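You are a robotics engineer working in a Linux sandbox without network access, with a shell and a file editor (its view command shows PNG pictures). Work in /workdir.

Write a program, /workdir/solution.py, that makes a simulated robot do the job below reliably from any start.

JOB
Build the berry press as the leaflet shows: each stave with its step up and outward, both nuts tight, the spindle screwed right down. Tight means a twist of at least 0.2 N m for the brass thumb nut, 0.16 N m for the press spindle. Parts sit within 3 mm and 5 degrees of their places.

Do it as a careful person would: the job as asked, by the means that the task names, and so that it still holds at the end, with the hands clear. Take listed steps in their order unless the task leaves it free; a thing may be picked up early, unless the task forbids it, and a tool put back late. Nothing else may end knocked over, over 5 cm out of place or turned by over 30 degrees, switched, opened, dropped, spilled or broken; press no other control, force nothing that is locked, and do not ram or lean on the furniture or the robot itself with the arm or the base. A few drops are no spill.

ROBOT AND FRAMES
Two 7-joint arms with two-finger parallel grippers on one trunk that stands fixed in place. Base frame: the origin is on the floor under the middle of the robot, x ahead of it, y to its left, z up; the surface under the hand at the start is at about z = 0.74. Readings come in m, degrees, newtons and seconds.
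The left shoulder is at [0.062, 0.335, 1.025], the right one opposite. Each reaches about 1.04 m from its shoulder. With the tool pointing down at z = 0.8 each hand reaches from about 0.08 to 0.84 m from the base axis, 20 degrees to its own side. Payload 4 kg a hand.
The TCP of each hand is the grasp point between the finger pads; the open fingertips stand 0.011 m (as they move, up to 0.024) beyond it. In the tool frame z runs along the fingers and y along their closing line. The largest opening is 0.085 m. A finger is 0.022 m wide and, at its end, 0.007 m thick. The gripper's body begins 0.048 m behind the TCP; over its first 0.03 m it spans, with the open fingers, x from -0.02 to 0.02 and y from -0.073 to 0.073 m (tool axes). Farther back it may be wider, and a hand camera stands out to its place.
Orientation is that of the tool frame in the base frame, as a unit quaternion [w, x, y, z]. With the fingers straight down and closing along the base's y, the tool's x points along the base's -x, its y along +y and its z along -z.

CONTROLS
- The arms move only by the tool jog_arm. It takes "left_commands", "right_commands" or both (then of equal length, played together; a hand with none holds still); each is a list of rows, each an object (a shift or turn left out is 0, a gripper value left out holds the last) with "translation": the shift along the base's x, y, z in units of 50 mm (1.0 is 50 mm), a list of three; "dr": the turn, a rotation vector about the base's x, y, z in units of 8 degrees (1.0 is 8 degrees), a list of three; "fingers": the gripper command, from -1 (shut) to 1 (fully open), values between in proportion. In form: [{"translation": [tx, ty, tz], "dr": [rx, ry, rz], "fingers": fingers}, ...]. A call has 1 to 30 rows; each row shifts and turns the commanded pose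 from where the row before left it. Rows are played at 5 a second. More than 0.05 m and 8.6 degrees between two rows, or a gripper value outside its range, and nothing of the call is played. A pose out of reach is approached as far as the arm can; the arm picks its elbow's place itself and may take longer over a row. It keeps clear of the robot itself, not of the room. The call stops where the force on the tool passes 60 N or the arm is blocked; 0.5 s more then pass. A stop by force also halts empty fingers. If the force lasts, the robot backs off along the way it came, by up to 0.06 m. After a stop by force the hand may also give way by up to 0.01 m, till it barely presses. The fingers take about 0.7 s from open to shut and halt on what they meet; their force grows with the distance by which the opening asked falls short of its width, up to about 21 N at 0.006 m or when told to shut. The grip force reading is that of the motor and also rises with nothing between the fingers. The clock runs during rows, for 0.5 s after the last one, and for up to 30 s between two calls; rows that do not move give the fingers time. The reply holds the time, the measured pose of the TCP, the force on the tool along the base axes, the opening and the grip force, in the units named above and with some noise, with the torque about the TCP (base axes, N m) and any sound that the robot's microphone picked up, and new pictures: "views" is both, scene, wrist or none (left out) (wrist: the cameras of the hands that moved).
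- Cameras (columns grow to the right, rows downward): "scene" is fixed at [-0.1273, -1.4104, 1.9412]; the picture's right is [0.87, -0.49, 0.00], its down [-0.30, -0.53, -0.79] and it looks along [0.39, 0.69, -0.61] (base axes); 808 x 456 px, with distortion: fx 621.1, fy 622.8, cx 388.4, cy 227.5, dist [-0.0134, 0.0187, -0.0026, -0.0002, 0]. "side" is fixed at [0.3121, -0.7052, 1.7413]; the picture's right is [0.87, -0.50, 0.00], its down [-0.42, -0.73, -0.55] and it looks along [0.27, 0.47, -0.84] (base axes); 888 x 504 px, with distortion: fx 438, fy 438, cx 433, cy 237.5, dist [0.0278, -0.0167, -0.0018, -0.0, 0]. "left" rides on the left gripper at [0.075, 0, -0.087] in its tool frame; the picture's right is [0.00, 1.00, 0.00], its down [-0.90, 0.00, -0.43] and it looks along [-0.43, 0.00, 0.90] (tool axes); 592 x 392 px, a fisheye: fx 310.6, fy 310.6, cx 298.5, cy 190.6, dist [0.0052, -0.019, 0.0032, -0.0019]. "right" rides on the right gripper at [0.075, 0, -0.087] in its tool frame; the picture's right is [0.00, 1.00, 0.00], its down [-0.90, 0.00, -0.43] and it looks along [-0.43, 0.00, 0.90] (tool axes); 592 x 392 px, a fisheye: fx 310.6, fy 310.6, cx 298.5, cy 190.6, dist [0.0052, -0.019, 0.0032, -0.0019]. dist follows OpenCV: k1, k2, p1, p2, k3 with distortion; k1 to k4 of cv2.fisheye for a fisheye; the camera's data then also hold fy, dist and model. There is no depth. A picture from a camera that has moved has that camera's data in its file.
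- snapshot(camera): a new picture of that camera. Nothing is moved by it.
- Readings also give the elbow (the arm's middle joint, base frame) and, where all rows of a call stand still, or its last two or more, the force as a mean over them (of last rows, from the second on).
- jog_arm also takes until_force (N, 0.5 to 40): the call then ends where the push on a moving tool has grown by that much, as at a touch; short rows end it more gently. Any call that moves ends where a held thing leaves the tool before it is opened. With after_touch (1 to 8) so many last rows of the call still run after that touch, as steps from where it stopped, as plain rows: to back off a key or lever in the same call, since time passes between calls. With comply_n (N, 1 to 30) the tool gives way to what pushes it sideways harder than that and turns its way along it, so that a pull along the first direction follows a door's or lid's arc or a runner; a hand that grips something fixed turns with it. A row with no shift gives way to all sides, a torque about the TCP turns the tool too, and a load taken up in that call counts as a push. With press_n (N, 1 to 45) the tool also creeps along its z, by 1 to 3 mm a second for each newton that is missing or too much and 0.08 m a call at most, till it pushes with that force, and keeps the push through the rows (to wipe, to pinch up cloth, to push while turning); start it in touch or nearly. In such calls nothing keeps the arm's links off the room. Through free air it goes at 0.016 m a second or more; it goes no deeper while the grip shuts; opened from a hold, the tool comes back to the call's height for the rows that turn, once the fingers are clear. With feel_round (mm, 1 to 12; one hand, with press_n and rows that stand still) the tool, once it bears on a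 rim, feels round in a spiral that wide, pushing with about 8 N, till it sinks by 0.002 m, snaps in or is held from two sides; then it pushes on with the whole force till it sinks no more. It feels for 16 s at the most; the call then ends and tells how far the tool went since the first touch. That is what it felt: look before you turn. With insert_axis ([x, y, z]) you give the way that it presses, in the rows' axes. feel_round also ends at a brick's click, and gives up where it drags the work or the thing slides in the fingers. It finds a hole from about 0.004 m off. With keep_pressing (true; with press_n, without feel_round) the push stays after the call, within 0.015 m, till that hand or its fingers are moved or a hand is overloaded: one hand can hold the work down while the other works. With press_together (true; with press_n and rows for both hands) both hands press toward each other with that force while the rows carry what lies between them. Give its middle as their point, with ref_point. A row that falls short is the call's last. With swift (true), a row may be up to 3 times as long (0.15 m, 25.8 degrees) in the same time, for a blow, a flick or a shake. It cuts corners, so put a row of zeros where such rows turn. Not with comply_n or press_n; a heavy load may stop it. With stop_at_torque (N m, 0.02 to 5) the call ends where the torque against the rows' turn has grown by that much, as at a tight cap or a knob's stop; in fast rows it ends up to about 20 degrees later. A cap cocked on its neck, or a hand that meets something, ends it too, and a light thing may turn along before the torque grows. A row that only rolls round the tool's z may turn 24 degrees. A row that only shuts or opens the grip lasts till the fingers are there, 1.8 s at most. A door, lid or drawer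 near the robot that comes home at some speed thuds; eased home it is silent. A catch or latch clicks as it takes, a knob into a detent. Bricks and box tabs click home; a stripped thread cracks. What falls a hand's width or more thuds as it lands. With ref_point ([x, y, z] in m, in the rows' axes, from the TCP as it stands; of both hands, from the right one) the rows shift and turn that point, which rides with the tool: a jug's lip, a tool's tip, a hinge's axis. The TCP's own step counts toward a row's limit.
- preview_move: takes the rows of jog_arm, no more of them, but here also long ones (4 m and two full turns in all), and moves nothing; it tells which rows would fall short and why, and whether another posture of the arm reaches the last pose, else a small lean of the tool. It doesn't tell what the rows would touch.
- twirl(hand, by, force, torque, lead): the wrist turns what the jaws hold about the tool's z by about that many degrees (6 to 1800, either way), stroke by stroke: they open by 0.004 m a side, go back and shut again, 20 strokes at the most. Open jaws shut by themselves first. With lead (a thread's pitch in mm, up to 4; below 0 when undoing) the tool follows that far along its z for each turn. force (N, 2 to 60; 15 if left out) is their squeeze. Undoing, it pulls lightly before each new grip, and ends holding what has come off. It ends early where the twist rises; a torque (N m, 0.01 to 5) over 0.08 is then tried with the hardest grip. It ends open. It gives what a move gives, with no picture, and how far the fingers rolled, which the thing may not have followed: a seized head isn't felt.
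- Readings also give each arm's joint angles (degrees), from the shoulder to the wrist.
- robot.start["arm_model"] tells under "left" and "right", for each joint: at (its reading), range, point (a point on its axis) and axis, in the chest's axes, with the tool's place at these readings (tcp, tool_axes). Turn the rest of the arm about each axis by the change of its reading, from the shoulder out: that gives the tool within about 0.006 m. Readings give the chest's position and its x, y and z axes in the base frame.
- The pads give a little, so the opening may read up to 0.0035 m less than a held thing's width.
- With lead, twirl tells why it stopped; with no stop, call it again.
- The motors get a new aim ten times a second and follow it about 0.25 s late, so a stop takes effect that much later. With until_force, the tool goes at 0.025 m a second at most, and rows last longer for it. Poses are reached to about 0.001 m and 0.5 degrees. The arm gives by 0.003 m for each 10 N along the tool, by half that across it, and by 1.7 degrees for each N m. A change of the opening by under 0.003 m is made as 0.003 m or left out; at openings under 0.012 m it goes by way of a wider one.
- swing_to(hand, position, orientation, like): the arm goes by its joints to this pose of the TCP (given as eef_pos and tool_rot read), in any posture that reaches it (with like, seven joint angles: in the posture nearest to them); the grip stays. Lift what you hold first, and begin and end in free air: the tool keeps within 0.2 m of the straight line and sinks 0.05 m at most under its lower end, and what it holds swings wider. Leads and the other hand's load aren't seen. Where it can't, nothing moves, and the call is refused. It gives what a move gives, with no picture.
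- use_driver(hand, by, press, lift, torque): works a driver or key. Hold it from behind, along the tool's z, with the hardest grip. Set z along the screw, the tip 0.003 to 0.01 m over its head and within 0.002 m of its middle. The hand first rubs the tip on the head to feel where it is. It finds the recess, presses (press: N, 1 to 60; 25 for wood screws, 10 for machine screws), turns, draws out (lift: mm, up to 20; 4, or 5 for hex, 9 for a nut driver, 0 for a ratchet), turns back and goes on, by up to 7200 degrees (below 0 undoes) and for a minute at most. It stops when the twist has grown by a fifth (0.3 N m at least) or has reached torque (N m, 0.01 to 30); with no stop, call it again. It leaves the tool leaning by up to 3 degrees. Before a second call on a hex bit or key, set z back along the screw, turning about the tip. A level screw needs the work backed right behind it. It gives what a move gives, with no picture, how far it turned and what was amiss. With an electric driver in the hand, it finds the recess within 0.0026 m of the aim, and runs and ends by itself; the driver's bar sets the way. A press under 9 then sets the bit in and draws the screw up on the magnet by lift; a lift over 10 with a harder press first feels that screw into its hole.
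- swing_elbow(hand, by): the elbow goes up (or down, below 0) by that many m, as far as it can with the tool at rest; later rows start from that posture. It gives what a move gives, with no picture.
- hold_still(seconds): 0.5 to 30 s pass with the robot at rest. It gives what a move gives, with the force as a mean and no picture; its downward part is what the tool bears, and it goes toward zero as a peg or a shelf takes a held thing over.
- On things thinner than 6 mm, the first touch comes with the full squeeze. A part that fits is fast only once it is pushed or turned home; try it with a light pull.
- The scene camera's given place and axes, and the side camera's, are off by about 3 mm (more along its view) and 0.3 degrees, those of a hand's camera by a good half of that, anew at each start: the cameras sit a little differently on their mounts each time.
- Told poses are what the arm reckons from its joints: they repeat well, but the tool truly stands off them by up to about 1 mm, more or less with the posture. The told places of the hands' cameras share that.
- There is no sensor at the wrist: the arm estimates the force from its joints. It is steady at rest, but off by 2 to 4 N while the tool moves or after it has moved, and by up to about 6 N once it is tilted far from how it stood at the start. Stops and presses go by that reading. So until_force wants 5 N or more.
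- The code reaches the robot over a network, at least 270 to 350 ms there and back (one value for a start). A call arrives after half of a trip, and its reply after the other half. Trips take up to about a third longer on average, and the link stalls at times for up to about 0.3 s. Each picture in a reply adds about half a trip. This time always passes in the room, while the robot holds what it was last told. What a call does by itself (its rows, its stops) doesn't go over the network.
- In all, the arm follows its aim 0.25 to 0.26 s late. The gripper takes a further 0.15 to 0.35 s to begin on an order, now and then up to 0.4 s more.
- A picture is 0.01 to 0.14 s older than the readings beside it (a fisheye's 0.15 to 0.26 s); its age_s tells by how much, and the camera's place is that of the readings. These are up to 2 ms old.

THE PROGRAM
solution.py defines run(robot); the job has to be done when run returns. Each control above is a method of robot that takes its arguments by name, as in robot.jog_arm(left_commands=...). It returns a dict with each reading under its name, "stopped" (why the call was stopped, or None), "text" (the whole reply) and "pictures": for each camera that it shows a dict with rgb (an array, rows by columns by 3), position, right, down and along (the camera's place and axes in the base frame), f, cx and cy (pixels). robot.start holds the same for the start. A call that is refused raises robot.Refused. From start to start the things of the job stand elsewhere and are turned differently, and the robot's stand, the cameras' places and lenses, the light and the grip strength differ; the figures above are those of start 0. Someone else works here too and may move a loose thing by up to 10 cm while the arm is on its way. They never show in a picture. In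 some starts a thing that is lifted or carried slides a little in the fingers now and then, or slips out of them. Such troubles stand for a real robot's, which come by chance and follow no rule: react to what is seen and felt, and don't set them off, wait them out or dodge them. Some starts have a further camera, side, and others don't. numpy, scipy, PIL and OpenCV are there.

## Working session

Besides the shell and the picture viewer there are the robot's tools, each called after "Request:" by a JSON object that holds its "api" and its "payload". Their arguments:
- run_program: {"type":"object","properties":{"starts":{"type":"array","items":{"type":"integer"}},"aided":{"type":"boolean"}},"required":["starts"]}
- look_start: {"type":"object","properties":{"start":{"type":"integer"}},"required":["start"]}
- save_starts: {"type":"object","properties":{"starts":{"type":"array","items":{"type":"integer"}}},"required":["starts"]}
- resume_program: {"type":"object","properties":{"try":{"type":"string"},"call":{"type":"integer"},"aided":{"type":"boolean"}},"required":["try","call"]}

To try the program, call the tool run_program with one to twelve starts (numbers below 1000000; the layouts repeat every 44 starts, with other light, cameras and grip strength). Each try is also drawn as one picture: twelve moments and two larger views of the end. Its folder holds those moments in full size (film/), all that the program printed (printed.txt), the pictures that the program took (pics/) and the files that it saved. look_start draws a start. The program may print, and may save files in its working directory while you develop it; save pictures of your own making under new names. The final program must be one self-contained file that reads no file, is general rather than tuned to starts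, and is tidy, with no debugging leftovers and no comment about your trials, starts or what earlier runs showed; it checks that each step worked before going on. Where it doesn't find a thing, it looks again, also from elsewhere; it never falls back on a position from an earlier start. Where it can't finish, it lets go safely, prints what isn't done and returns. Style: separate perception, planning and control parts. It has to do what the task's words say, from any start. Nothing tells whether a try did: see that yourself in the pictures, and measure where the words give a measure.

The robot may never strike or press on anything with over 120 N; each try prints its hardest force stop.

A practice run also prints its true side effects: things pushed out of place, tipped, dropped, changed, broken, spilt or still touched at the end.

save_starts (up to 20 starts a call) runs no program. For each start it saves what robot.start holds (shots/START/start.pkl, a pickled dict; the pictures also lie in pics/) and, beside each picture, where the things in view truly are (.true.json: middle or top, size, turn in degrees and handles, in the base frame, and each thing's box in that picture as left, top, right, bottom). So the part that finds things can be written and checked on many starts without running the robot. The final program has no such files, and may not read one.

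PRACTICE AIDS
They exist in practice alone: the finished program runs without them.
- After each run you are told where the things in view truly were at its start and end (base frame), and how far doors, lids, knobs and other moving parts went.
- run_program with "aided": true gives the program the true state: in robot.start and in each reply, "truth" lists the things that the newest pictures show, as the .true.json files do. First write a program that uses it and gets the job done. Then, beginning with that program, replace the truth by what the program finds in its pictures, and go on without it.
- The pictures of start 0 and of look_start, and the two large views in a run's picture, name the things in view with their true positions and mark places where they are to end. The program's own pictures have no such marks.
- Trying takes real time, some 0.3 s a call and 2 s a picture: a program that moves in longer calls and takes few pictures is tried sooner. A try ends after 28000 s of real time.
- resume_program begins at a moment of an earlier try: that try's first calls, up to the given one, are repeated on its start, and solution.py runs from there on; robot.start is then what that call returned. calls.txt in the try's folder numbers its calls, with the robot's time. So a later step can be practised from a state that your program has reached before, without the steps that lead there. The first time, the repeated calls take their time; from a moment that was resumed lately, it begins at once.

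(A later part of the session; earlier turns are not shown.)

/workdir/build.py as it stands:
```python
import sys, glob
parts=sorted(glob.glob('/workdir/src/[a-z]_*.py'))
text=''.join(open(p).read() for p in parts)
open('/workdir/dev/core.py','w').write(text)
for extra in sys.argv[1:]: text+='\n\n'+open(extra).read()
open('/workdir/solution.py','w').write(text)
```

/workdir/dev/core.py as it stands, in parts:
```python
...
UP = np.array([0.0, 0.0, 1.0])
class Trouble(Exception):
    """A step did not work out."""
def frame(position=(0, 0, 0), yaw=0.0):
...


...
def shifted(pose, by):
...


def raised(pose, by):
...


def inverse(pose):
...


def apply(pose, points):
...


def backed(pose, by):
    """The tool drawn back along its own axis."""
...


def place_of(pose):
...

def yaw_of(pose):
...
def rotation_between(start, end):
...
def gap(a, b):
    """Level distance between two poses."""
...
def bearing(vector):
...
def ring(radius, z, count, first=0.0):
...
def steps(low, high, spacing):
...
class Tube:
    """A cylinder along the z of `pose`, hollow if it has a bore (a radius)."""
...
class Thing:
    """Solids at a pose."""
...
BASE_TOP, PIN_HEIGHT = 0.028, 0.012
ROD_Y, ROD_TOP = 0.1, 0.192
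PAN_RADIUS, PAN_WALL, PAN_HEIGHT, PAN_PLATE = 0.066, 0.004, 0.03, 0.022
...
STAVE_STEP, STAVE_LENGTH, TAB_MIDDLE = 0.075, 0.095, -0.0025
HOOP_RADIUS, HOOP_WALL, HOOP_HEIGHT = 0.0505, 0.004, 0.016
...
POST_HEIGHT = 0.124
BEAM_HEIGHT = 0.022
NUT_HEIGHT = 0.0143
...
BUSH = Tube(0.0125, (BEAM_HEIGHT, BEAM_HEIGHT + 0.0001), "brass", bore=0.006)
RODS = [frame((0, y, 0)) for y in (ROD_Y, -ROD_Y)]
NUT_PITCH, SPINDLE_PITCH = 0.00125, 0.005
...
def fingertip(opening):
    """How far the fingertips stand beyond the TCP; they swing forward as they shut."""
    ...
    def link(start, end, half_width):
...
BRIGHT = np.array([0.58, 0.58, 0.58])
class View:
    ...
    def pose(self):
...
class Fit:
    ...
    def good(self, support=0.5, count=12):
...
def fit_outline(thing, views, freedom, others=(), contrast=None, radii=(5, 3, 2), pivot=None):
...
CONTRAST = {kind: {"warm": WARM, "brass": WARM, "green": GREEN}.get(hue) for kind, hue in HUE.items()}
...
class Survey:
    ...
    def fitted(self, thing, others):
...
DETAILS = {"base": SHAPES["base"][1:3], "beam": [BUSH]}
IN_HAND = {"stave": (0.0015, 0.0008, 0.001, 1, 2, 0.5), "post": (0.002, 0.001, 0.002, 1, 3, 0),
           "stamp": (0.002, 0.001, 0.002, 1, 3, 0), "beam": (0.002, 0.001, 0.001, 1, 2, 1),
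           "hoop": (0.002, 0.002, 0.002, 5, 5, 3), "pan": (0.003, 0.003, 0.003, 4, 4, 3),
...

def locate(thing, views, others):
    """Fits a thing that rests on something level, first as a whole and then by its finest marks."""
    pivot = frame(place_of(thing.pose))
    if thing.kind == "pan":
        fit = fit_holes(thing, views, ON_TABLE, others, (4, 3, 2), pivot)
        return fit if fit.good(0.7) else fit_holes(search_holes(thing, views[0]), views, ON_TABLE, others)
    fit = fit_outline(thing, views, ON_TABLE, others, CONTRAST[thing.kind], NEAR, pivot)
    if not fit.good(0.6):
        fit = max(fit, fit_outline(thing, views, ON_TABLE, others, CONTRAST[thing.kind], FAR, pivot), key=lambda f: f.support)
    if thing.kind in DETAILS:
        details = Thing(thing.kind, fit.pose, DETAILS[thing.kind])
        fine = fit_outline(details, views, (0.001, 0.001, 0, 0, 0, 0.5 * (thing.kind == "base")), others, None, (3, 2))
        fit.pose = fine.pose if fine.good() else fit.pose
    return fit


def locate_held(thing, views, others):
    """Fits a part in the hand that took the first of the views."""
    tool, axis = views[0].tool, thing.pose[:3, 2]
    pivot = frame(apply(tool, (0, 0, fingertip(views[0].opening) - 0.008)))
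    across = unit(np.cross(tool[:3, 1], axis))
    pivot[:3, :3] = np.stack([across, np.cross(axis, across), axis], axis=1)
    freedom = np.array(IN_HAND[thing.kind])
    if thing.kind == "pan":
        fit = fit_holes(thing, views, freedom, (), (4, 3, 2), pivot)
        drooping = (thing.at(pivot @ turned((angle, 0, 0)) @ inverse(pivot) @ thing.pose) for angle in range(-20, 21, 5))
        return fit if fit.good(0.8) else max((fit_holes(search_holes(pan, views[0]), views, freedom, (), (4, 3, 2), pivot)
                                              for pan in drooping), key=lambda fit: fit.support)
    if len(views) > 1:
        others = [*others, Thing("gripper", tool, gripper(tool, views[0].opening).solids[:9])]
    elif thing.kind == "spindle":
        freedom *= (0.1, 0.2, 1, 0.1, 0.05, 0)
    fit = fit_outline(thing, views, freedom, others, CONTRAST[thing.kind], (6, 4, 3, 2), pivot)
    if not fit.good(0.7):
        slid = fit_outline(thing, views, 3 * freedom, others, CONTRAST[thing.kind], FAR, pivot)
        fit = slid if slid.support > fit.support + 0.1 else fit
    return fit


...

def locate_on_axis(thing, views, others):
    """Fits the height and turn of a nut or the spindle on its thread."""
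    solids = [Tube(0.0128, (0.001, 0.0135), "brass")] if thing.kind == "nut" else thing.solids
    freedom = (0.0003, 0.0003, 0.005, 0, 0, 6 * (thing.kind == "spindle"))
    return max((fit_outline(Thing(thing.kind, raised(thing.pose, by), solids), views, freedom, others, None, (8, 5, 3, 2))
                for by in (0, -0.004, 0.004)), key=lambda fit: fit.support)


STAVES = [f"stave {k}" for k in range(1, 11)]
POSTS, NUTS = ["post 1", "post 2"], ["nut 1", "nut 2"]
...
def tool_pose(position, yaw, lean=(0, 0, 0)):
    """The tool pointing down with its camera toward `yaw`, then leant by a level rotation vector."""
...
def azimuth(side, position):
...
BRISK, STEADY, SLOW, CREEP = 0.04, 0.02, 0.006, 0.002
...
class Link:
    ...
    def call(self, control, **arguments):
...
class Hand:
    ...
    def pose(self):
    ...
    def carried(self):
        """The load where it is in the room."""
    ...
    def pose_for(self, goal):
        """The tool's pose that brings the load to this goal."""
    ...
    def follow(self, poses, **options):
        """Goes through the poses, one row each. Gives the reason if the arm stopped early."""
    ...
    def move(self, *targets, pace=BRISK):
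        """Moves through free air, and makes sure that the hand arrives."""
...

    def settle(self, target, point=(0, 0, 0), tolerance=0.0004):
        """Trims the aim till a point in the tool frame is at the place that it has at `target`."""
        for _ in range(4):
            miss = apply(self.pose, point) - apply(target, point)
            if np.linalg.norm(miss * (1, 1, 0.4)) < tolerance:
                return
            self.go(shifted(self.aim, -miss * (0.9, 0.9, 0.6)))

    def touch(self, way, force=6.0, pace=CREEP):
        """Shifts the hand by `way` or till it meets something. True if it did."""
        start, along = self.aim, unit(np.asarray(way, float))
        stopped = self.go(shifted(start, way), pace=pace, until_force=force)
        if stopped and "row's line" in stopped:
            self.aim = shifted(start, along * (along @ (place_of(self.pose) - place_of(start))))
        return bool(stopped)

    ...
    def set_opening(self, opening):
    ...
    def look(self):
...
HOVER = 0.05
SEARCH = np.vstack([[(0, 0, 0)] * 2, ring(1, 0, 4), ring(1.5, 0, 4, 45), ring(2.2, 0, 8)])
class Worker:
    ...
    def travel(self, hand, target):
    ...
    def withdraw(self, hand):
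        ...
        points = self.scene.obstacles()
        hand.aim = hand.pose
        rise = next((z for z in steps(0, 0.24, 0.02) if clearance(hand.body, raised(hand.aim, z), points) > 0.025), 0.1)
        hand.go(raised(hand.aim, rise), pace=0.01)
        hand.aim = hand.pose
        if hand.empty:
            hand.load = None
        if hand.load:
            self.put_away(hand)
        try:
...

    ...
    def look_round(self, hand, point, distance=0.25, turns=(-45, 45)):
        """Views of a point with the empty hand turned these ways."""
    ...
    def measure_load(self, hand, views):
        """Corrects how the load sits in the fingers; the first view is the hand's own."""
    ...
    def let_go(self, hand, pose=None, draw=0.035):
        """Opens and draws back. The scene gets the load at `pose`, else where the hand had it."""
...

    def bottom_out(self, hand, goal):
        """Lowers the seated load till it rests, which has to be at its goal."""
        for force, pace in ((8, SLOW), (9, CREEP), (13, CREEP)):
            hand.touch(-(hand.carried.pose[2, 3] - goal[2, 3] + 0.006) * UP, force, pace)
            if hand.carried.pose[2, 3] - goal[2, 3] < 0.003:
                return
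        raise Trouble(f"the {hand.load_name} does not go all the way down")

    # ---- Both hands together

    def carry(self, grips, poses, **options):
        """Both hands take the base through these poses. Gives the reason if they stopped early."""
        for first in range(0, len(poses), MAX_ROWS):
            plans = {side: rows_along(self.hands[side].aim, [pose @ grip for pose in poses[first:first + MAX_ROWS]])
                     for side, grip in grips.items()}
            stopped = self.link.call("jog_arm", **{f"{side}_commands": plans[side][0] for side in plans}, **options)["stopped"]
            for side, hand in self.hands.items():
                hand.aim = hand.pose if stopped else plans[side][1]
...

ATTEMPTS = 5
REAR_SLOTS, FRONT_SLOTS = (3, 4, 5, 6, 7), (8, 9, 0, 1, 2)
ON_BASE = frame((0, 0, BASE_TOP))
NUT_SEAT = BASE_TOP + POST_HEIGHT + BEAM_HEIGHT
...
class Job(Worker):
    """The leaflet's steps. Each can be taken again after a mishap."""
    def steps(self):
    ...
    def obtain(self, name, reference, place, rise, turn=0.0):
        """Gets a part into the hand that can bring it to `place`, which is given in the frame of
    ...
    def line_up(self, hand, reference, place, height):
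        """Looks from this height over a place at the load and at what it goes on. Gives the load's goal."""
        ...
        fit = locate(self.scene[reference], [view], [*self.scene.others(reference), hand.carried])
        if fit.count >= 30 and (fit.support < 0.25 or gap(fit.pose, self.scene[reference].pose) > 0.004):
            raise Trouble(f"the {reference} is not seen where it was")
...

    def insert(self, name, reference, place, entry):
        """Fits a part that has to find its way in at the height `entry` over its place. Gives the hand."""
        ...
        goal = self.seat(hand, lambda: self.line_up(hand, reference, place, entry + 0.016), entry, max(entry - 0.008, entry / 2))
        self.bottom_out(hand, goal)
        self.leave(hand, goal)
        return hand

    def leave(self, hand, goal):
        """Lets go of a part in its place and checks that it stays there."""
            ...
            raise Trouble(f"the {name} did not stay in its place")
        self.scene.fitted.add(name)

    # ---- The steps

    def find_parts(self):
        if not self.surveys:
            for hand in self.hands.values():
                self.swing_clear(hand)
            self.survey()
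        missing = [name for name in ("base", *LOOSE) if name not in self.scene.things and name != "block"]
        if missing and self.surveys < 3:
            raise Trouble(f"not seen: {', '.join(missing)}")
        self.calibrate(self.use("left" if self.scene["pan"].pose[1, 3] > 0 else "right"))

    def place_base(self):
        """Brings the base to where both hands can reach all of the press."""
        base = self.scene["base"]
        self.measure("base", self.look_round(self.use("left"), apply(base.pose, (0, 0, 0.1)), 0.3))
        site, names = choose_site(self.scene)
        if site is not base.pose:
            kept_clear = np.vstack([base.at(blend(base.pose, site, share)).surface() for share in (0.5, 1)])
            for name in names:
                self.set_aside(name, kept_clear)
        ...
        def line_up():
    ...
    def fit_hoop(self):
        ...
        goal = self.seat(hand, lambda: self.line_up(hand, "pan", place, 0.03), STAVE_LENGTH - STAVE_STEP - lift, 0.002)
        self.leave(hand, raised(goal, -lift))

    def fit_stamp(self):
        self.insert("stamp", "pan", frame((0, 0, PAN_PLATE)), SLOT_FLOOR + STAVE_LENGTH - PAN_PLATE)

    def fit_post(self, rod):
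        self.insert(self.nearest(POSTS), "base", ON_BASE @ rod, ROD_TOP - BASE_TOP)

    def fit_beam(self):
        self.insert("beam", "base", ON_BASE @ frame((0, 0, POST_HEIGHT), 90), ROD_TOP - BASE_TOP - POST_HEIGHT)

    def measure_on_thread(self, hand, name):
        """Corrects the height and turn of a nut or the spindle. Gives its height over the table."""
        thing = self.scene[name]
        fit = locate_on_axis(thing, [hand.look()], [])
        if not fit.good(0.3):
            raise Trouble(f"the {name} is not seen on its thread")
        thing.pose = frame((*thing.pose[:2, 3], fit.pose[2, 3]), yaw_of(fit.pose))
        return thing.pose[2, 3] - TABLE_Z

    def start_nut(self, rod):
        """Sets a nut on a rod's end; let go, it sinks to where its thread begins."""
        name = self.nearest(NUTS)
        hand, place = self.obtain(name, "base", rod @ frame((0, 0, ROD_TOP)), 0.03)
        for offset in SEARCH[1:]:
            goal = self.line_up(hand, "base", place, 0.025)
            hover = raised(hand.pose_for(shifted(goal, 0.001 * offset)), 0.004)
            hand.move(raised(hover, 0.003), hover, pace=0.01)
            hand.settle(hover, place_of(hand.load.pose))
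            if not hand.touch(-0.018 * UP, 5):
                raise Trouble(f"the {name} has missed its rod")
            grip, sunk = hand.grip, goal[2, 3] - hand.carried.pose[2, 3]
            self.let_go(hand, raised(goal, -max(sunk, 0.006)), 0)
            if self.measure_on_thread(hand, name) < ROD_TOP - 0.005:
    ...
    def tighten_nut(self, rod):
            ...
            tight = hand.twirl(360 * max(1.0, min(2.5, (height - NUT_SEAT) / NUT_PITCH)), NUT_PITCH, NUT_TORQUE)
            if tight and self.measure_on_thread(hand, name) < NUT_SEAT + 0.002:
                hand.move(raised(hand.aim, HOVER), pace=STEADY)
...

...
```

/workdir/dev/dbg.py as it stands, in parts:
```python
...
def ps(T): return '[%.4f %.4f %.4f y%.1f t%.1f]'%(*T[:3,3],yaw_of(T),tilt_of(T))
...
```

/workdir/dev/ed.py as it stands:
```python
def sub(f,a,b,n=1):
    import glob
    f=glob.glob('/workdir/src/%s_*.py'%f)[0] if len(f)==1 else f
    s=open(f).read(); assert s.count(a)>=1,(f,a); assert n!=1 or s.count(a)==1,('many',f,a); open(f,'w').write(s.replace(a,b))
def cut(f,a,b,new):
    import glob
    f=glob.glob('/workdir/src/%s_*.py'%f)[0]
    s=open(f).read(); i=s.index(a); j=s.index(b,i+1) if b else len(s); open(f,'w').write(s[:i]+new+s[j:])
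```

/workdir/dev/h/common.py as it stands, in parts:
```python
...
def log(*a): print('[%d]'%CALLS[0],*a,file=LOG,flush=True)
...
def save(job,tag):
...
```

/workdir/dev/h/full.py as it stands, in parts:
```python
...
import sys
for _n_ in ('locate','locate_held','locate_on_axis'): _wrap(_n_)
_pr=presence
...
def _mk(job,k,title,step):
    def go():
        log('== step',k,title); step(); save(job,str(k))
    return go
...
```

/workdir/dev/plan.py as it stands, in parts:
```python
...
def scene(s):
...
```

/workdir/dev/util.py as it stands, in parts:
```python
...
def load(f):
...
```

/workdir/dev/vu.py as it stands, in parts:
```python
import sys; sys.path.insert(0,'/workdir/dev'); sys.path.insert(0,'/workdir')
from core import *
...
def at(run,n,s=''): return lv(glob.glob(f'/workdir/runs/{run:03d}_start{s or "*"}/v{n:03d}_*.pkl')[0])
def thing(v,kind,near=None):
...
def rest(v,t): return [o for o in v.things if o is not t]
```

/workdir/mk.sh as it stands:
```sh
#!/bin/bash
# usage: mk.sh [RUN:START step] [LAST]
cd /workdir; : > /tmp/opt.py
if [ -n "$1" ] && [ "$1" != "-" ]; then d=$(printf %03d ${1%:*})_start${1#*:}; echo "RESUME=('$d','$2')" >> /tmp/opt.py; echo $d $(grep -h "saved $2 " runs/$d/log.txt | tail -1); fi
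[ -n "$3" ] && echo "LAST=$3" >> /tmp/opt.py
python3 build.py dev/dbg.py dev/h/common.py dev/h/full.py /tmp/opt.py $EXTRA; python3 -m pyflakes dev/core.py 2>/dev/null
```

```bash
cd /workdir && nproc && cat > /tmp/e.py <<'EOF'
import sys; sys.path.insert(0,'/workdir/dev')
from ed import *
sub('b','''RODS = [frame''','''NUT_FACE = Tube(0.0123, (NUT_HEIGHT - 0.0001, NUT_HEIGHT), "brass", bore=0.005)
BEAM_HOLES = np.array([(-ROD_Y, 0, 0), (ROD_Y, 0, 0)])
RODS = [frame''')
cut('d','def locate_on_axis','STAVES = [','''def locate_face(nut, views, freedom, others, pivot=None):
    """Fits a nut by its top face, which mirrors the light or the dark."""
    face = Thing("nut", nut.pose, [NUT_FACE])
    return max((fit_outline(face, views, freedom, others, contrast, (6, 4, 3, 2), pivot) for contrast in (BRIGHT, None)),
               key=lambda fit: fit.support)


def locate_on_axis(thing, views):
    """Fits the height and turn of a nut or the spindle on its thread."""
    guesses = [thing.at(raised(thing.pose, by)) for by in (0, -0.004, 0.004)]
    if thing.kind == "nut":
        fits = (locate_face(guess, views, (0.002, 0.002, 0.005, 0, 0, 0), ()) for guess in guesses)
    else:
        fits = (fit_outline(guess, views, (0.0003, 0.0003, 0.005, 0, 0, 6), (), None, (8, 5, 3, 2)) for guess in guesses)
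    return max(fits, key=lambda fit: fit.support)


''')
sub('h','locate_on_axis(thing, [hand.look()], [])','locate_on_axis(thing, [hand.look()])')
EOF
python3 /tmp/e.py && python3 build.py && cd dev && cat > t1.py <<'EOF'
from vu import *
import re
for s in (1,2,3):
    L=open(f'runs/049_start{s}/log.txt').read().split('\n')
    out={'locate':[],'locate_held':[],'locate_on_axis':[]}
    for l in L:
        m=re.match(r'\[(\d+)\] (locate\w*) nut 1 (.*) (\d\.\d\d) ',l)
        if not m: continue
        n=int(m[1])
        try: v=at(49,n,s)
        except IndexError: continue
        t=thing(v,'nut'); k=m[2]
        if k=='locate_on_axis':
            r=[]
            for c in (BRIGHT,None):
                f=max((fit_outline(Thing('nut',raised(t.pose,by),[NUT_FACE]),[v],(.002,.002,.005,0,0,0),(),c,(6,4,3,2)) for by in (0,-.004,.004)),key=lambda f:f.support)
                r.append('%.1f/%.2f'%((f.pose[2,3]-.914)*1000,f.support))
            out[k].append('%d:%s'%(n,','.join(r)))
        else:
            old=(locate if k=='locate' else locate_held)(t,[v],rest(v,t))
            piv=frame(place_of(t.pose),yaw_of(v.tool)); r=[]
            for c in (BRIGHT,None):
                f=fit_outline(Thing('nut',old.pose if k=='locate' else t.pose,[NUT_FACE]),[v],(.002,.002,0 if k=='locate' else .0005,0,0,0),(),c,(6,4,3,2),piv)
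                r.append('%s%.2f'%(np.round((inverse(piv)@f.pose)[:2,3]*1000,1),f.support))
            out[k].append('%d:old%s%.2f %s'%(n,np.round((inverse(piv)@old.pose)[:2,3]*1000,1),old.support,' '.join(r)))
    for k in out: print(s,k,' | '.join(out[k][:6 if k!='locate_on_axis' else 14]))
EOF
python3 t1.py
```

```text
2
1 locate 64:old[-0.8 -0.2]0.57 [-1.8  0.1]0.98 [-1.8  0. ]0.98 | 655:old[-1.  -0.8]0.59 [-1.9 -0.8]0.97 [-1.9 -0.8]0.97 | 706:old[-1.8 -1.3]0.57 [-2.7 -1.2]0.97 [-2.7 -1.3]0.97 | 758:old[ 0.2 -0.2]0.51 [-0.6  0. ]1.00 [-0.6  0. ]1.00 | 807:old[0.9 0. ]0.50 [0.  0.1]1.00 [0.  0.1]1.00 | 859:old[0.5 0.3]0.54 [-0.4  0.6]1.00 [-0.4  0.6]1.00
1 locate_held 69:old[-0.3  0.7]0.35 [-1.2  0.9]0.56 [-1.2  1.1]0.71 | 71:old[-0.4  0.8]0.36 [-1.2  0.9]0.59 [-1.2  1.1]0.70 | 664:old[-0.6  0.1]0.50 [-1.4 -0.4]0.51 [-1.6 -0.1]0.90 | 666:old[-0.3 -0.1]0.39 [-1.1 -0.4]0.58 [-1.1 -0.3]0.88 | 715:old[-0.5 -0. ]0.44 [-1.  -0.4]0.49 [-1.2 -0.2]0.77 | 717:old[-0.1  0.1]0.42 [-0.5 -0.5]0.51 [-0.9 -0. ]0.78
1 locate_on_axis 671:5.8/0.78,7.0/0.91 | 674:5.7/0.77,7.5/0.85 | 682:3.3/1.00,3.3/0.95 | 690:0.7/0.99,0.7/0.99 | 697:-1.0/0.90,-1.0/0.99
2 locate 653:old[ 0.5 -0.4]0.57 [1.1 0. ]0.72 [1. 0.]0.69 | 697:old[-0.2  0.6]0.61 [-0.6  1.1]0.70 [-0.8  1.1]0.69 | 743:old[-0.1 -0.9]0.58 [-1.  -0.5]0.94 [-1.  -0.6]0.94 | 788:old[ 0.6 -0.1]0.59 [-0.2  0.2]0.97 [-0.3  0.2]0.97 | 831:old[ 0.6 -0.7]0.50 [0.1 0.2]0.94 [0.1 0.1]0.94
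2 locate_held 705:old[-0.1 -0.1]0.50 [-1.  -0.2]0.59 [-1.  -0.2]0.69 | 707:old[-0.  0.]0.40 [-0.9 -0. ]0.54 [-1.  0.]0.87 | 752:old[-0.9  0. ]0.46 [-1.4 -0.6]0.48 [-1.5 -0.5]0.83 | 840:old[-0.5  0.1]0.44 [-0.9 -0.6]0.48 [-1.2 -0.4]0.83 | 842:old[0.2 0. ]0.43 [-0.8 -0.3]0.43 [-0.8 -0.3]0.83
2 locate_on_axis 714:7.1/0.69,7.0/0.85 | 717:7.8/0.78,7.4/0.82 | 722:3.9/0.80,3.9/0.83 | 727:0.7/0.73,0.6/0.81 | 732:-0.9/0.73,-0.9/0.86 | 850:7.1/0.69,7.2/0.93 | 853:9.8/0.83,12.2/0.74 | 858:2.9/0.68,5.1/0.83 | 866:0.6/0.73,3.0/0.78 | 874:-0.6/0.50,3.2/0.72
3 locate 796:old[-1.  -2.5]0.56 [-1.8 -2.2]0.97 [-1.8 -2.2]0.97 | 861:old[-1.1 -0.3]0.65 [-1.5 -0.2]1.00 [-1.5 -0.2]1.00 | 1161:old[-0.6 -1.3]0.78 [-0.9 -1.5]1.00 [-0.9 -1.5]1.00
3 locate_held 805:old[-1.1  0.1]0.43 [-1.6 -0.2]0.49 [-1.8  0.1]0.83 | 807:old[ 0.1 -0.3]0.44 [-0.7 -0.1]0.85 [-0.9 -0.4]0.88 | 820:old[ 1.3 -0. ]0.19 [ 2.2 -0. ]0.39 [ 2.2 -0. ]0.53 | 824:old[2.1 1.1]0.25 [ 2.2 -0.1]0.41 [ 2.3 -0. ]0.70 | 870:old[-3.8  0.1]0.40 [-0.8  0. ]1.00 [-0.8  0. ]1.00 | 872:old[-0.1  0.3]0.45 [-1.  -0.2]0.79 [-1.  -0.2]0.86
3 locate_on_axis 816:7.1/0.91,7.8/0.94 | 877:7.1/0.93,7.3/0.98 | 880:7.3/0.94,7.4/0.96 | 885:5.8/0.97,5.8/0.98 | 890:2.5/1.00,2.5/1.00 | 894:0.9/0.96,0.8/0.98 | 895:0.8/0.96,0.7/1.00 | 899:-0.3/0.85,3.4/0.73 | 900:-0.5/0.84,2.9/0.72 | 908:-0.2/0.79,2.4/0.72 | 909:-0.2/0.80,2.5/0.72 | 917:-0.2/0.84,3.6/0.76 | 918:-0.3/0.84,3.0/0.73 | 926:-0.5/0.80,2.6/0.72
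```

```bash
cd /workdir && cat > /tmp/e.py <<'EOF'
import sys; sys.path.insert(0,'/workdir/dev')
from ed import *
cut('d','def locate_face','def locate_on_axis','''def locate_hanging(thing, views, others, height):
    """Fits a part that may have stuck on its way down, at most this high over its place."""
    return max((fit_outline(thing.at(raised(thing.pose, by)), views, (0.0015, 0.0015, 0.005, 3, 3, 1), others,
                            CONTRAST[thing.kind], (12, 8, 4, 3, 2)) for by in steps(0, height, 0.008)), key=lambda fit: fit.support)


''')
sub('d','def locate(thing, views, others):','''def locate_face(nut, views, freedom, others, pivot=None):
    """Fits a nut by its top face, which is as a rule brighter than all round it."""
    face = Thing("nut", nut.pose, [NUT_FACE])
    fit = fit_outline(face, views, freedom, others, BRIGHT, (6, 4, 3, 2), pivot)
    return fit if fit.good(0.45) else fit_outline(face, views, freedom, others, None, (6, 4, 3, 2), pivot)


def locate(thing, views, others):''')
sub('d','''    if thing.kind in DETAILS:
''','''    if thing.kind == "nut":
        face = locate_face(thing.at(fit.pose), views, (0.002, 0.002, 0, 0, 0, 0), others)
        return face if face.good() else fit
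    if thing.kind in DETAILS:
''')
sub('d','''    if len(views) > 1:
        others = [*others, Thing("gripper"''','''    if thing.kind == "nut":
        return locate_face(thing, views, freedom, others, pivot)
    if len(views) > 1:
        others = [*others, Thing("gripper"''')
sub('d','''"post": (0.002, 0.001, 0.002, 1, 3, 0),
           "stamp": (0.002, 0.001, 0.002, 1, 3, 0),''','''"post": (0.002, 0.001, 0.0005, 1, 3, 0),
           "stamp": (0.002, 0.001, 0.001, 1, 3, 0),''')
cut('f','    def settle(','    def touch(','''    def settle(self, target, point=(0, 0, 0), tolerance=0.0004, span=0.0):
        """Trims the aim till a point in the tool frame, and all within a level `span` of it,
        is at the place that it has at `target`."""
        for _ in range(4):
            here = apply(self.pose, point)
            miss, turn = here - apply(target, point), rotation_between(target, self.pose)[2] * (span > 0)
            if np.linalg.norm(miss * (1, 1, 0.4)) + span * abs(math.radians(turn)) < tolerance:
                return
            self.go(frame(here - miss * (0.9, 0.9, 0.6), -0.9 * turn) @ frame(-here) @ self.aim)

''')
sub('g','''        hand.go(raised(hand.aim, rise), pace=0.01)
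        hand.aim = hand.pose
        if hand.empty:
            hand.load = None
        if hand.load:
''','''        stuck = hand.touch(rise * UP, 14, SLOW)
        hand.aim = hand.pose
        if hand.empty:
            hand.load = None
        if hand.load and stuck:
            self.let_go(hand, draw=HOVER)
        elif hand.load:
''')
sub('g','''    def bottom_out(self, hand, goal):
        """Lowers the seated load till it rests, which has to be at its goal."""''','''    def bottom_out(self, hand, goal, slack=0.003):
        """Lowers the seated load till it rests, which has to be within `slack` of its goal."""''')
sub('g','''            if hand.carried.pose[2, 3] - goal[2, 3] < 0.003:
                return
        raise Trouble(f"the {hand.load_name} does not go all the way down")
''','''            if hand.carried.pose[2, 3] - goal[2, 3] < 0.003:
                return
        if hand.carried.pose[2, 3] - goal[2, 3] > slack:
            raise Trouble(f"the {hand.load_name} does not go all the way down")

    def press_on(self, hand, point, depth):
        """Pushes down on a point with the shut fingers, by this much at most."""
        hand.set_opening(0)
        above = backed(tool_pose(point, azimuth(hand.side, point)), fingertip(0) + 0.025)
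        self.travel(hand, above)
        hand.touch(-(0.025 + depth) * UP, 12, SLOW)
        hand.move(above, pace=STEADY)
''')
sub('h','ATTEMPTS = 5','ATTEMPTS = 8')
sub('h','gap(fit.pose, self.scene[reference].pose) > 0.004','gap(fit.pose, self.scene[reference].pose) > 0.01')
sub('h','def insert(self, name, reference, place, entry):','def insert(self, name, reference, place, entry, slack=0.003):')
sub('h','''        self.bottom_out(hand, goal)
        self.leave(hand, goal)
        return hand''','''        self.bottom_out(hand, goal, slack)
        self.leave(hand, goal)
        return hand''')
sub('h','''        self.scene.fitted.add(name)

    # ---- The steps''','''        self.scene.fitted.add(name)

    def drop_in(self, hand, goal, spots):
        """Lets a part slide down the last of the way by itself. Looks from two sides whether it has,
        and presses on the highest of these spots on it if it has not."""
        name, height = hand.load_name, hand.carried.pose[2, 3] - goal[2, 3]
        self.let_go(hand, goal, HOVER)
        for _ in range(4):
            views = self.look_round(hand, apply(goal, spots).mean(axis=0))
            fit = locate_hanging(self.scene[name], views, self.scene.others(name), height)
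            if not fit.good(0.35):
                raise Trouble(f"the {name} did not stay in its place")
            tops = apply(fit.pose, spots)
            over = tops[:, 2] - apply(goal, spots)[:, 2]
            if over.max() < 0.004:
                self.scene.fitted.add(name)
                return
            self.press_on(hand, tops[over.argmax()], over.max())
        self.scene[name].pose = fit.pose
        raise Trouble(f"the {name} does not go all the way down")

    # ---- The steps''')
sub('h','self.leave(hand, raised(goal, -lift))','self.drop_in(hand, raised(goal, -lift), ring(HOOP_RADIUS + 0.005, HOOP_HEIGHT, 10))')
sub('h','SLOT_FLOOR + STAVE_LENGTH - PAN_PLATE)','SLOT_FLOOR + STAVE_LENGTH - PAN_PLATE, 0.005)')
sub('h','ON_BASE @ rod, ROD_TOP - BASE_TOP)','ON_BASE @ rod, ROD_TOP - BASE_TOP, 0.012)')
cut('h','    def fit_beam(self):','    def measure_on_thread','''    def fit_beam(self):
        """The beam tips in the fingers where a rod misses its hole; that end is then tried round about."""
        entry = ROD_TOP - BASE_TOP - POST_HEIGHT
        hand, place = self.obtain("beam", "base", ON_BASE @ frame((0, 0, POST_HEIGHT), 90), entry + 0.016)
        goal = self.line_up(hand, "base", place, entry + 0.016)
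        tries = np.zeros(2, int)
        while tries.max() < len(SEARCH):
            ends = apply(goal, BEAM_HOLES) + 0.0012 * SEARCH[tries]
            hover = raised(hand.pose_for(frame(ends.mean(axis=0), bearing(ends[1] - ends[0]))), entry + 0.003)
            hand.move(raised(hover, 0.003), hover, pace=0.01)
            hand.settle(hover, place_of(hand.load.pose), 0.0006, ROD_Y)
            self.measure_load(hand, [hand.look()])
            before = hand.load.pose
            stopped = hand.touch(-0.009 * UP)
            self.measure_load(hand, [hand.look()])
            risen = apply(hand.carried.pose, BEAM_HOLES)[:, 2] - apply(hand.pose @ before, BEAM_HOLES)[:, 2]
            caught = risen - risen[::-1] > 0.0045
            if not (stopped or caught.any()):
                hand.touch(-0.007 * UP)
                return self.drop_in(hand, goal, 0.7 * BEAM_HOLES + BEAM_HEIGHT * UP)
            tries += caught if caught.any() else 1
            hand.move(raised(hand.aim, 0.016), pace=SLOW)
        raise Trouble("the beam does not go onto the rods")

''')
sub('h','< NUT_SEAT + 0.002','< NUT_SEAT + 0.004')
sub('/workdir/dev/h/full.py',"('locate','locate_held','locate_on_axis')","('locate','locate_held','locate_on_axis','locate_hanging')")
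sub('/workdir/dev/h/full.py',"step(); save(job,str(k))","step(); truths(job); save(job,str(k))")
open('/workdir/dev/h/full.py','a').write('''
def truths(job):
    if 'truth' not in job.link.robot.start: return
    T=job.link.call('snapshot',camera='scene').get('truth',[])
    log('TRUTH',[(t['name'],t.get('centre'),t.get('yaw'),t.get('tilt')) for t in T])
''')
EOF
python3 /tmp/e.py && ./mk.sh 49:1 17 18; python3 - <<'EOF'
import json,glob
f=glob.glob('/workdir/shots/1/pics/*scene*.true.json')[0]
d=json.load(open(f)); print(d[:4] if isinstance(d,list) else str(d)[:900])
EOF
```

```text
049_start1 [563] saved 17 clock 1082.5 real 518
{'time_s': 0.0, 'things': [{'name': 'press base', 'centre': [0.6, 0.015, 0.836], 'size': [0.25, 0.16, 0.192], 'yaw': -91.0, 'tilt': 0, 'foot_top_z': [0.74, 0.932], 'box': [366, 119, 448, 228]}, {'name': 'juice pan', 'centre': [0.574, 0.225, 0.755], 'size': [0.132, 0.164, 0.03], 'yaw': -90.0, 'tilt': 0, 'foot_top_z': [0.74, 0.77], 'box': [351, 128, 409, 160]}, {'name': 'basket stave', 'centre': [0.558, -0.251, 0.792], 'size': [0.02, 0.012, 0.095], 'yaw': -90.0, 'tilt': 0, 'foot_top_z': [0.745, 0.84], 'box': [406, 234, 415, 269]}, {'name': 'basket stave', 'centre': [0.558, -0.293, 0.792], 'size': [0.02, 0.012, 0.095], 'yaw': -90.0, 'tilt': 0, 'foot_top_z': [0.745, 0.84], 'box': [410, 248, 420, 285]}, {'name': 'basket stave', 'centre': [0.558, -0.335, 0.792], 'size': [0.02, 0.012, 0.095], 'yaw': -90.0, 'tilt': 0, 'foot_top_z': [0.745, 0.84], 'box': [415, 265, 425, 301]}, {'name': 'basket st
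```

Request:
{"api": "resume_program", "payload": {"try": "049_start1", "call": 563}}

```text
start 1: the program ran to its end; ended at 1144 s after 33 calls; force stops 0; side effects: none; picture: runs/051_start1/film.png
truly, at the start (base frame, m): press base middle [0.6, 0.015, 0.836], turned -91.0 degrees; juice pan middle [0.574, 0.225, 0.755], turned -90.0 degrees; basket stave middle [0.558, -0.251, 0.792], turned -90.0 degrees; basket stave middle [0.558, -0.293, 0.792], turned -90.0 degrees; basket stave middle [0.558, -0.335, 0.792], turned -90.0 degrees; basket stave middle [0.558, -0.377, 0.792], turned -90.0 degrees; basket stave middle [0.558, -0.419, 0.792], turned -90.0 degrees; basket stave middle [0.61, -0.251, 0.792], turned -90.0 degrees; basket stave middle [0.61, -0.293, 0.792], turned -90.0 degrees; basket stave middle [0.61, -0.335, 0.792], turned -90.0 degrees; basket stave middle [0.61, -0.377, 0.792], turned -90.0 degrees; basket stave middle [0.61, -0.419, 0.792], turned -90.0 degrees; green hoop middle [0.561, 0.377, 0.748], turned -157.0 degrees; press stamp middle [0.429, 0.306, 0.788], turned -1.0 degrees; press post middle [0.338, 0.405, 0.802], turned -90.0 degrees; press post middle [0.382, 0.177, 0.802], turned -108.0 degrees
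truly, at the end (base frame, m): press base middle [0.45, 0.0, 0.836], turned -91.0 degrees; juice pan middle [0.433, 0.001, 0.783], turned -90.0 degrees; basket stave middle [0.485, 0.026, 0.819], turned 126.0 degrees; basket stave middle [0.485, -0.025, 0.819], turned 54.0 degrees; basket stave middle [0.464, -0.041, 0.819], turned 18.0 degrees; basket stave middle [0.494, 0.001, 0.819], turned 90.0 degrees; basket stave middle [0.463, 0.043, 0.819], turned 162.0 degrees; basket stave middle [0.414, -0.025, 0.819], turned -54.0 degrees; basket stave middle [0.414, 0.027, 0.819], turned -126.0 degrees; basket stave middle [0.436, 0.043, 0.819], turned -162.0 degrees; basket stave middle [0.405, 0.001, 0.819], turned -90.0 degrees; basket stave middle [0.436, -0.04, 0.819], turned -18.0 degrees; green hoop middle [0.45, 0.001, 0.855], turned 172.0 degrees; press stamp middle [0.45, 0.001, 0.838], turned -36.0 degrees; press post middle [0.449, -0.1, 0.83], turned -154.0 degrees; press post middle [0.452, 0.1, 0.83], turned -145.0 degrees
The press is built.
```

```bash
cd /workdir && ./lg 51:1 0 2000
```

```text
[563] == step 18 the beam
[568] locate base 2 [0.5 1.  0. ][ 0.   0.  -0.3] 0.83 589 <measure
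[571] locate beam 1 [-0.9 -0.6  0. ][0. 0. 0.] 0.94 374 <measure
[576] touch [  0.   0. -22.] False went -22.1 [0.4316 0.5288 0.7661 y0.0 t179.8] [-1.1 -1.9 -1.1]
[576] grip beam left [0.4322 0.5283 0.7659 y0.0 t180.0] lean0
[577] opening 0.034
[579] locate_held beam 1 [ 0.   0.2 -1. ][-0.  -0.1  0.1] 1.00 176 <measure_load
[581] locate_held beam 1 [-0.  -0.1 -0.1][ 0.   0.2 -0. ] 0.80 175 <measure_load
[581] locate base 1 [-0.4 -1.3  0. ][0.  0.  0.2] 0.98 228 <line_up
[583] locate_held beam 1 [ 0.  0. -0.][-0.  -0.1 -0. ] 0.86 175 <measure_load
[584] touch [-0. -0. -9.] False went -9.3 [0.4496 -0.0003 0.9252 y88.6 t0.3] [-1.3 -1.  -4.5]
[585] locate_held beam 1 [-0. -0.  0.][ 0.   0.1 -0. ] 0.83 175 <measure_load
[586] touch [-0. -0. -7.] False went -7.7 [0.4497 -0.0008 0.9180 y88.6 t0.4] [-0.3 -1.9 -4.8]
[593] locate_hanging beam 2 [-0.2  0.1 -1.6][ 1.4 -0.3 -0.2] 0.72 562 <drop_in
[593] saved 18 clock 1137.4 real 24
[594] touch [0. 0. 0.] False went 0.0 [0.4302 -0.0025 1.0697 y4.4 t179.7] [ 0.4 -0.8 -1.6]
[596] touch [0. 0. 0.] False went 0.0 [0.2400 -0.4994 1.0799 y-44.7 t179.7] [ 2.1 -1.6 -0.6]
```

```bash
cd /workdir && cat > dev/h/x.py <<'EOF'
_lu=Job.line_up
def line_up(self,hand,reference,place,height):
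    return _lu(self,hand,reference,place,height)@frame((0,0.0016,0),0.7)
Job.line_up=line_up
EOF
EXTRA=dev/h/x.py ./mk.sh 49:1 17 18
```

```text
049_start1 [563] saved 17 clock 1082.5 real 518
```

Request:
{"api": "resume_program", "payload": {"try": "049_start1", "call": 563}}

```text
start 1: the program ran to its end; ended at 1150 s after 38 calls; force stops 0; side effects: none; picture: runs/052_start1/film.png
truly, at the start (base frame, m): press base middle [0.6, 0.015, 0.836], turned -91.0 degrees; juice pan middle [0.574, 0.225, 0.755], turned -90.0 degrees; basket stave middle [0.558, -0.251, 0.792], turned -90.0 degrees; basket stave middle [0.558, -0.293, 0.792], turned -90.0 degrees; basket stave middle [0.558, -0.335, 0.792], turned -90.0 degrees; basket stave middle [0.558, -0.377, 0.792], turned -90.0 degrees; basket stave middle [0.558, -0.419, 0.792], turned -90.0 degrees; basket stave middle [0.61, -0.251, 0.792], turned -90.0 degrees; basket stave middle [0.61, -0.293, 0.792], turned -90.0 degrees; basket stave middle [0.61, -0.335, 0.792], turned -90.0 degrees; basket stave middle [0.61, -0.377, 0.792], turned -90.0 degrees; basket stave middle [0.61, -0.419, 0.792], turned -90.0 degrees; green hoop middle [0.561, 0.377, 0.748], turned -157.0 degrees; press stamp middle [0.429, 0.306, 0.788], turned -1.0 degrees; press post middle [0.338, 0.405, 0.802], turned -90.0 degrees; press post middle [0.382, 0.177, 0.802], turned -108.0 degrees
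truly, at the end (base frame, m): press base middle [0.45, 0.0, 0.836], turned -91.0 degrees; juice pan middle [0.433, 0.001, 0.783], turned -90.0 degrees; basket stave middle [0.485, 0.026, 0.819], turned 126.0 degrees; basket stave middle [0.485, -0.025, 0.819], turned 54.0 degrees; basket stave middle [0.464, -0.041, 0.819], turned 18.0 degrees; basket stave middle [0.494, 0.001, 0.819], turned 90.0 degrees; basket stave middle [0.463, 0.043, 0.819], turned 162.0 degrees; basket stave middle [0.414, -0.025, 0.819], turned -54.0 degrees; basket stave middle [0.414, 0.027, 0.819], turned -126.0 degrees; basket stave middle [0.436, 0.043, 0.819], turned -162.0 degrees; basket stave middle [0.405, 0.001, 0.819], turned -90.0 degrees; basket stave middle [0.436, -0.04, 0.819], turned -18.0 degrees; green hoop middle [0.45, 0.001, 0.855], turned 172.0 degrees; press stamp middle [0.45, 0.001, 0.838], turned -36.0 degrees; press post middle [0.448, -0.1, 0.83], turned -154.0 degrees; press post middle [0.452, 0.1, 0.83], turned -145.0 degrees
The press is built.
```

```bash
cd /workdir && ./lg 52:1 581 2000
```

```text
[582] locate_held beam 1 [ 0.  -0.  -0.1][ 0.  -0.1 -0. ] 0.88 174 <measure_load
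[583] touch [-0. -0. -9.] False went -7.9 [0.4480 -0.0006 0.9271 y89.5 t0.6] [ 1.3 -1.5  0.6]
[584] locate_held beam 1 [ 0.3  0.  -0.1][-0.  -1.5  0. ] 0.84 174 <measure_load
[588] locate_held beam 1 [-0.  0.  0.][-0.  0.  0.] 0.87 174 <measure_load
[589] touch [-0. -0. -9.] False went -8.9 [0.4491 -0.0005 0.9268 y89.2 t0.4] [ 1.3 -1.  -4.3]
[590] locate_held beam 1 [-0. -0.  0.][ 0.  0. -0.] 0.84 174 <measure_load
[591] touch [-0. -0. -7.] False went -7.0 [0.4492 -0.0006 0.9198 y89.1 t0.3] [ 1.6 -0.7 -4.1]
[598] locate_hanging beam 2 [ 0.2 -1.9 -1.4][ 1.8 -0.3 -0.6] 0.74 562 <drop_in
[598] saved 18 clock 1144.1 real 30
[599] touch [0. 0. 0.] False went -0.1 [0.4286 -0.0025 1.0704 y4.4 t179.7] [-0.5 -1.8 -1.8]
[601] touch [0. 0. 0.] False went 0.1 [0.2400 -0.4994 1.0799 y-44.7 t179.7] [ 0.8  0.6 -0.5]
```

```bash
cd /workdir && cat > dev/h/x.py <<'EOF'
_di=Job.drop_in
def drop_in(self,hand,goal,spots):
    hand.go(hand.aim@frame(yaw=0.5),pace=0.002)
    hand.touch(-0.022*UP,8)
    self.measure_load(hand,[hand.look()]); log(ps(hand.carried.pose))
    hand.load.pose=shifted(hand.load.pose,(0,0,-0.012))
    return _di(self,hand,goal,spots)
Job.drop_in=drop_in
EOF
EXTRA=dev/h/x.py ./mk.sh 49:1 17 18
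```

```text
049_start1 [563] saved 17 clock 1082.5 real 518
```

Request:
{"api": "resume_program", "payload": {"try": "049_start1", "call": 563}}

```text
start 1: the program ran to its end; ended at 1374 s after 160 calls; force stops 0; side effects: none; picture: runs/053_start1/film.png
truly, at the start (base frame, m): press base middle [0.6, 0.015, 0.836], turned -91.0 degrees; juice pan middle [0.574, 0.225, 0.755], turned -90.0 degrees; basket stave middle [0.558, -0.251, 0.792], turned -90.0 degrees; basket stave middle [0.558, -0.293, 0.792], turned -90.0 degrees; basket stave middle [0.558, -0.335, 0.792], turned -90.0 degrees; basket stave middle [0.558, -0.377, 0.792], turned -90.0 degrees; basket stave middle [0.558, -0.419, 0.792], turned -90.0 degrees; basket stave middle [0.61, -0.251, 0.792], turned -90.0 degrees; basket stave middle [0.61, -0.293, 0.792], turned -90.0 degrees; basket stave middle [0.61, -0.335, 0.792], turned -90.0 degrees; basket stave middle [0.61, -0.377, 0.792], turned -90.0 degrees; basket stave middle [0.61, -0.419, 0.792], turned -90.0 degrees; green hoop middle [0.561, 0.377, 0.748], turned -157.0 degrees; press stamp middle [0.429, 0.306, 0.788], turned -1.0 degrees; press post middle [0.338, 0.405, 0.802], turned -90.0 degrees; press post middle [0.382, 0.177, 0.802], turned -108.0 degrees
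truly, at the end (base frame, m): press base middle [0.45, 0.0, 0.836], turned -91.0 degrees; juice pan middle [0.433, 0.001, 0.783], turned -90.0 degrees; basket stave middle [0.485, 0.026, 0.819], turned 126.0 degrees; basket stave middle [0.485, -0.025, 0.819], turned 54.0 degrees; basket stave middle [0.464, -0.041, 0.819], turned 18.0 degrees; basket stave middle [0.494, 0.001, 0.819], turned 90.0 degrees; basket stave middle [0.463, 0.043, 0.819], turned 162.0 degrees; basket stave middle [0.414, -0.025, 0.819], turned -54.0 degrees; basket stave middle [0.414, 0.027, 0.819], turned -126.0 degrees; basket stave middle [0.436, 0.043, 0.819], turned -162.0 degrees; basket stave middle [0.405, 0.001, 0.819], turned -90.0 degrees; basket stave middle [0.436, -0.041, 0.819], turned -18.0 degrees; green hoop middle [0.45, 0.001, 0.855], turned 172.0 degrees; press stamp middle [0.45, 0.001, 0.838], turned -36.0 degrees; press post middle [0.449, -0.1, 0.83], turned -154.0 degrees; press post middle [0.452, 0.1, 0.83], turned -145.0 degrees
Trouble: the beam does not go all the way down.
The press is built.
```

```bash
cd /workdir && ./lg 53:1 584 2000
```

```text
[584] touch [-0. -0. -7.] False went -7.0 [0.4492 -0.0008 0.9187 y88.7 t0.5] [ 0.9 -1.3 -4.2]
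[586] touch [ -0.  -0. -22.] True went -5.9 [0.4497 -0.0010 0.9127 y88.2 t0.2] [-0.9 -1.7 -1.8]
[587] locate_held beam 1 [-0.  0. -0.][-0.   0.2  0.1] 0.82 175 <measure_load
[587] [0.4497 -0.0010 0.9127 y88.3 t0.3]
[594] locate_hanging beam 2 [-0.3  0.4 20.7][ 1.7 -0.2 -0.4] 0.79 601 <drop_in
[597] touch [ -0.   -0.  -45.9] True went -24.3 [0.4518 0.0690 0.9599 y-34.0 t179.8] [-0.4 -1.8 -0.1]
[603] locate_hanging beam 2 [-0.3  0.7 21. ][ 2.1 -0.1 -0.4] 0.79 601 <drop_in
[606] touch [ -0.   -0.  -46.1] True went -24.7 [0.4511 0.0681 0.9599 y-33.8 t179.7] [-0.7 -0.4  0.3]
[612] locate_hanging beam 2 [-0.3  0.4 20.7][ 2.1 -0.2 -0.4] 0.78 603 <drop_in
[615] touch [ -0.   -0.  -45.9] True went -24.3 [0.4515 0.0682 0.9599 y-33.8 t179.7] [-1.9  0.4  0.2]
[621] locate_hanging beam 2 [-0.3  0.4 20.7][ 1.5 -0.2 -0.4] 0.76 601 <drop_in
[624] touch [ -0.   -0.  -45.9] True went -23.7 [0.4517 0.0680 0.9601 y-33.8 t179.7] [-0.1 -1.4 -0.3]
[625] TROUBLE the beam does not go all the way down  go fit_beam drop_in drop_in
[626] touch [ 0.  0. 20.] False went 19.9 [0.4511 0.0678 1.0043 y-33.8 t179.7] [-0.7 -1.2 -2.6]
[628] touch [0. 0. 0.] False went 0.1 [0.2400 -0.4994 1.0799 y-44.7 t179.7] [ 0.5  0.4 -1.3]
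[652] survey  MISSING []
[652] == step 18 the beam
[657] locate base 2 [-0.9 -1.9  0. ][ 0.   0.  -0.1] 0.97 360 <measure
[660] locate beam 1 [-0.5 -0.4  0. ][-0.  -0.  -0.2] 0.77 376 <measure
[664] touch [ -0.6   0.1 -22. ] False went -23.1 [0.4508 -0.0018 0.9381 y88.2 t178.4] [ 1.1  0.2 -0.2]
[664] grip beam right [0.4497 -0.0011 0.9385 y88.1 t178.4] lean2
[665] opening 0.034
[667] locate_held beam 1 [-0.1 -0.1 -0. ][0.  0.8 0. ] 0.83 174 <measure_load
[669] locate_held beam 1 [-0. -0.  0.][ 0.  0. -0.] 0.81 174 <measure_load
[669] locate base 1 [0.1 0.8 0. ][0.  0.  0.1] 0.94 226 <line_up
[672] locate_held beam 1 [-0. -0.  0.][0. 0. 0.] 0.86 175 <measure_load
[673] touch [-0. -0. -9.] True went -4.0 [0.4508 0.0013 0.9312 y88.7 t0.2] [ 0.7 -1.  -3.3]
[674] locate_held beam 1 [-0. -0.  0.][0.  0.2 0. ] 0.86 175 <measure_load
[681] locate_held beam 1 [-0.  0. -0.][-0.  0. -0.] 0.85 175 <measure_load
[682] touch [-0. -0. -9.] True went -4.0 [0.4506 0.0017 0.9310 y88.7 t0.1] [ 1.6  0.5 -2.1]
[683] locate_held beam 1 [ 0. -0. -0.][ 0. -0. -0.] 0.84 175 <measure_load
[687] locate_held beam 1 [ 0. -0.  0.][ 0.  -0.1 -0. ] 0.85 175 <measure_load
[688] touch [-0. -0. -9.] True went -4.1 [0.4524 0.0013 0.9310 y88.7 t0.2] [ 1.3 -2.6 -1.1]
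[689] locate_held beam 1 [-0. -0.  0.][ 0.   0.1 -0. ] 0.83 175 <measure_load
[693] locate_held beam 1 [-0.  0. -0.][-0.  0. -0.] 0.83 175 <measure_load
[694] touch [-0. -0. -9.] True went -3.4 [0.4512 0.0026 0.9311 y88.7 t0.1] [ 1.9 -0.8  1.2]
[695] locate_held beam 1 [ 0. -0. -0.][-0. -0. -0.] 0.84 175 <measure_load
[701] locate_held beam 1 [-0.  0. -0.][-0.   0.1  0. ] 0.85 175 <measure_load
[702] touch [-0. -0. -9.] True went -4.6 [0.4499 0.0010 0.9310 y88.7 t0.1] [ 1.2 -0.9 -3.6]
[703] locate_held beam 1 [ 0. -0. -0.][ 0. -0. -0.] 0.87 175 <measure_load
[707] locate_held beam 1 [ 0. -0.  0.][ 0. -0. -0.] 0.86 175 <measure_load
[708] touch [-0. -0. -9.] False went -8.9 [0.4508 -0.0004 0.9256 y88.7 t0.2] [ 0.6 -0.4 -3. ]
[709] locate_held beam 1 [ 0.   0.  -0.1][-0. -0.  0.] 0.81 175 <measure_load
[710] touch [-0. -0. -7.] False went -7.1 [0.4507 0.0001 0.9188 y88.7 t0.2] [ 0.6 -0.4 -3.9]
[712] touch [ -0.  -0. -22.] False went -21.5 [0.4506 -0.0004 0.8972 y88.2 t0.1] [ 1.5 -0.5 -3.5]
[713] locate_held beam 1 [ 0.  -0.   0.1][ 0.  -0.1  0.1] 0.77 175 <measure_load
[713] [0.4506 -0.0004 0.8972 y88.3 t0.1]
[720] locate_hanging beam 2 [-0.4  1.1 -1.4][ 0.8 -0.2  0.1] 0.72 556 <drop_in
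[720] saved 18 clock 1366.6 real 133
[721] touch [0. 0. 0.] False went 0.0 [0.2400 0.5000 1.0803 y45.0 t179.7] [-1.8 -0.6 -1.4]
[722] touch [0. 0. 0.] False went 0.0 [0.4501 -0.0182 1.0700 y85.2 t179.9] [ 1.1  0.1 -0.5]
```

```bash
cd /workdir && cat > /tmp/e.py <<'EOF'
import sys; sys.path.insert(0,'/workdir/dev')
from ed import *
cut('g','    def press_on(','    # ---- Both hands','''    def rub_on(self, hand, point):
        """Presses lightly on a point with the shut fingers and moves them in small circles."""
        hand.set_opening(0)
        above = backed(tool_pose(point, azimuth(hand.side, point)), fingertip(0) + 0.025)
        self.travel(hand, above)
        if hand.touch(-0.03 * UP, 10, SLOW):
            hand.follow([shifted(hand.aim, offset) for offset in (*ring(0.002, 0, 8), *ring(0.003, 0, 8), (0, 0, 0))], press_n=7)
        hand.move(above, pace=STEADY)

''')
sub('h','self.press_on(hand, tops[over.argmax()], over.max())','self.rub_on(hand, tops[over.argmax()])')
sub('h','and presses on the highest','and rubs on the highest')
EOF
python3 /tmp/e.py; EXTRA=dev/h/x.py ./mk.sh 49:1 17 18
```

```text
049_start1 [563] saved 17 clock 1082.5 real 518
```

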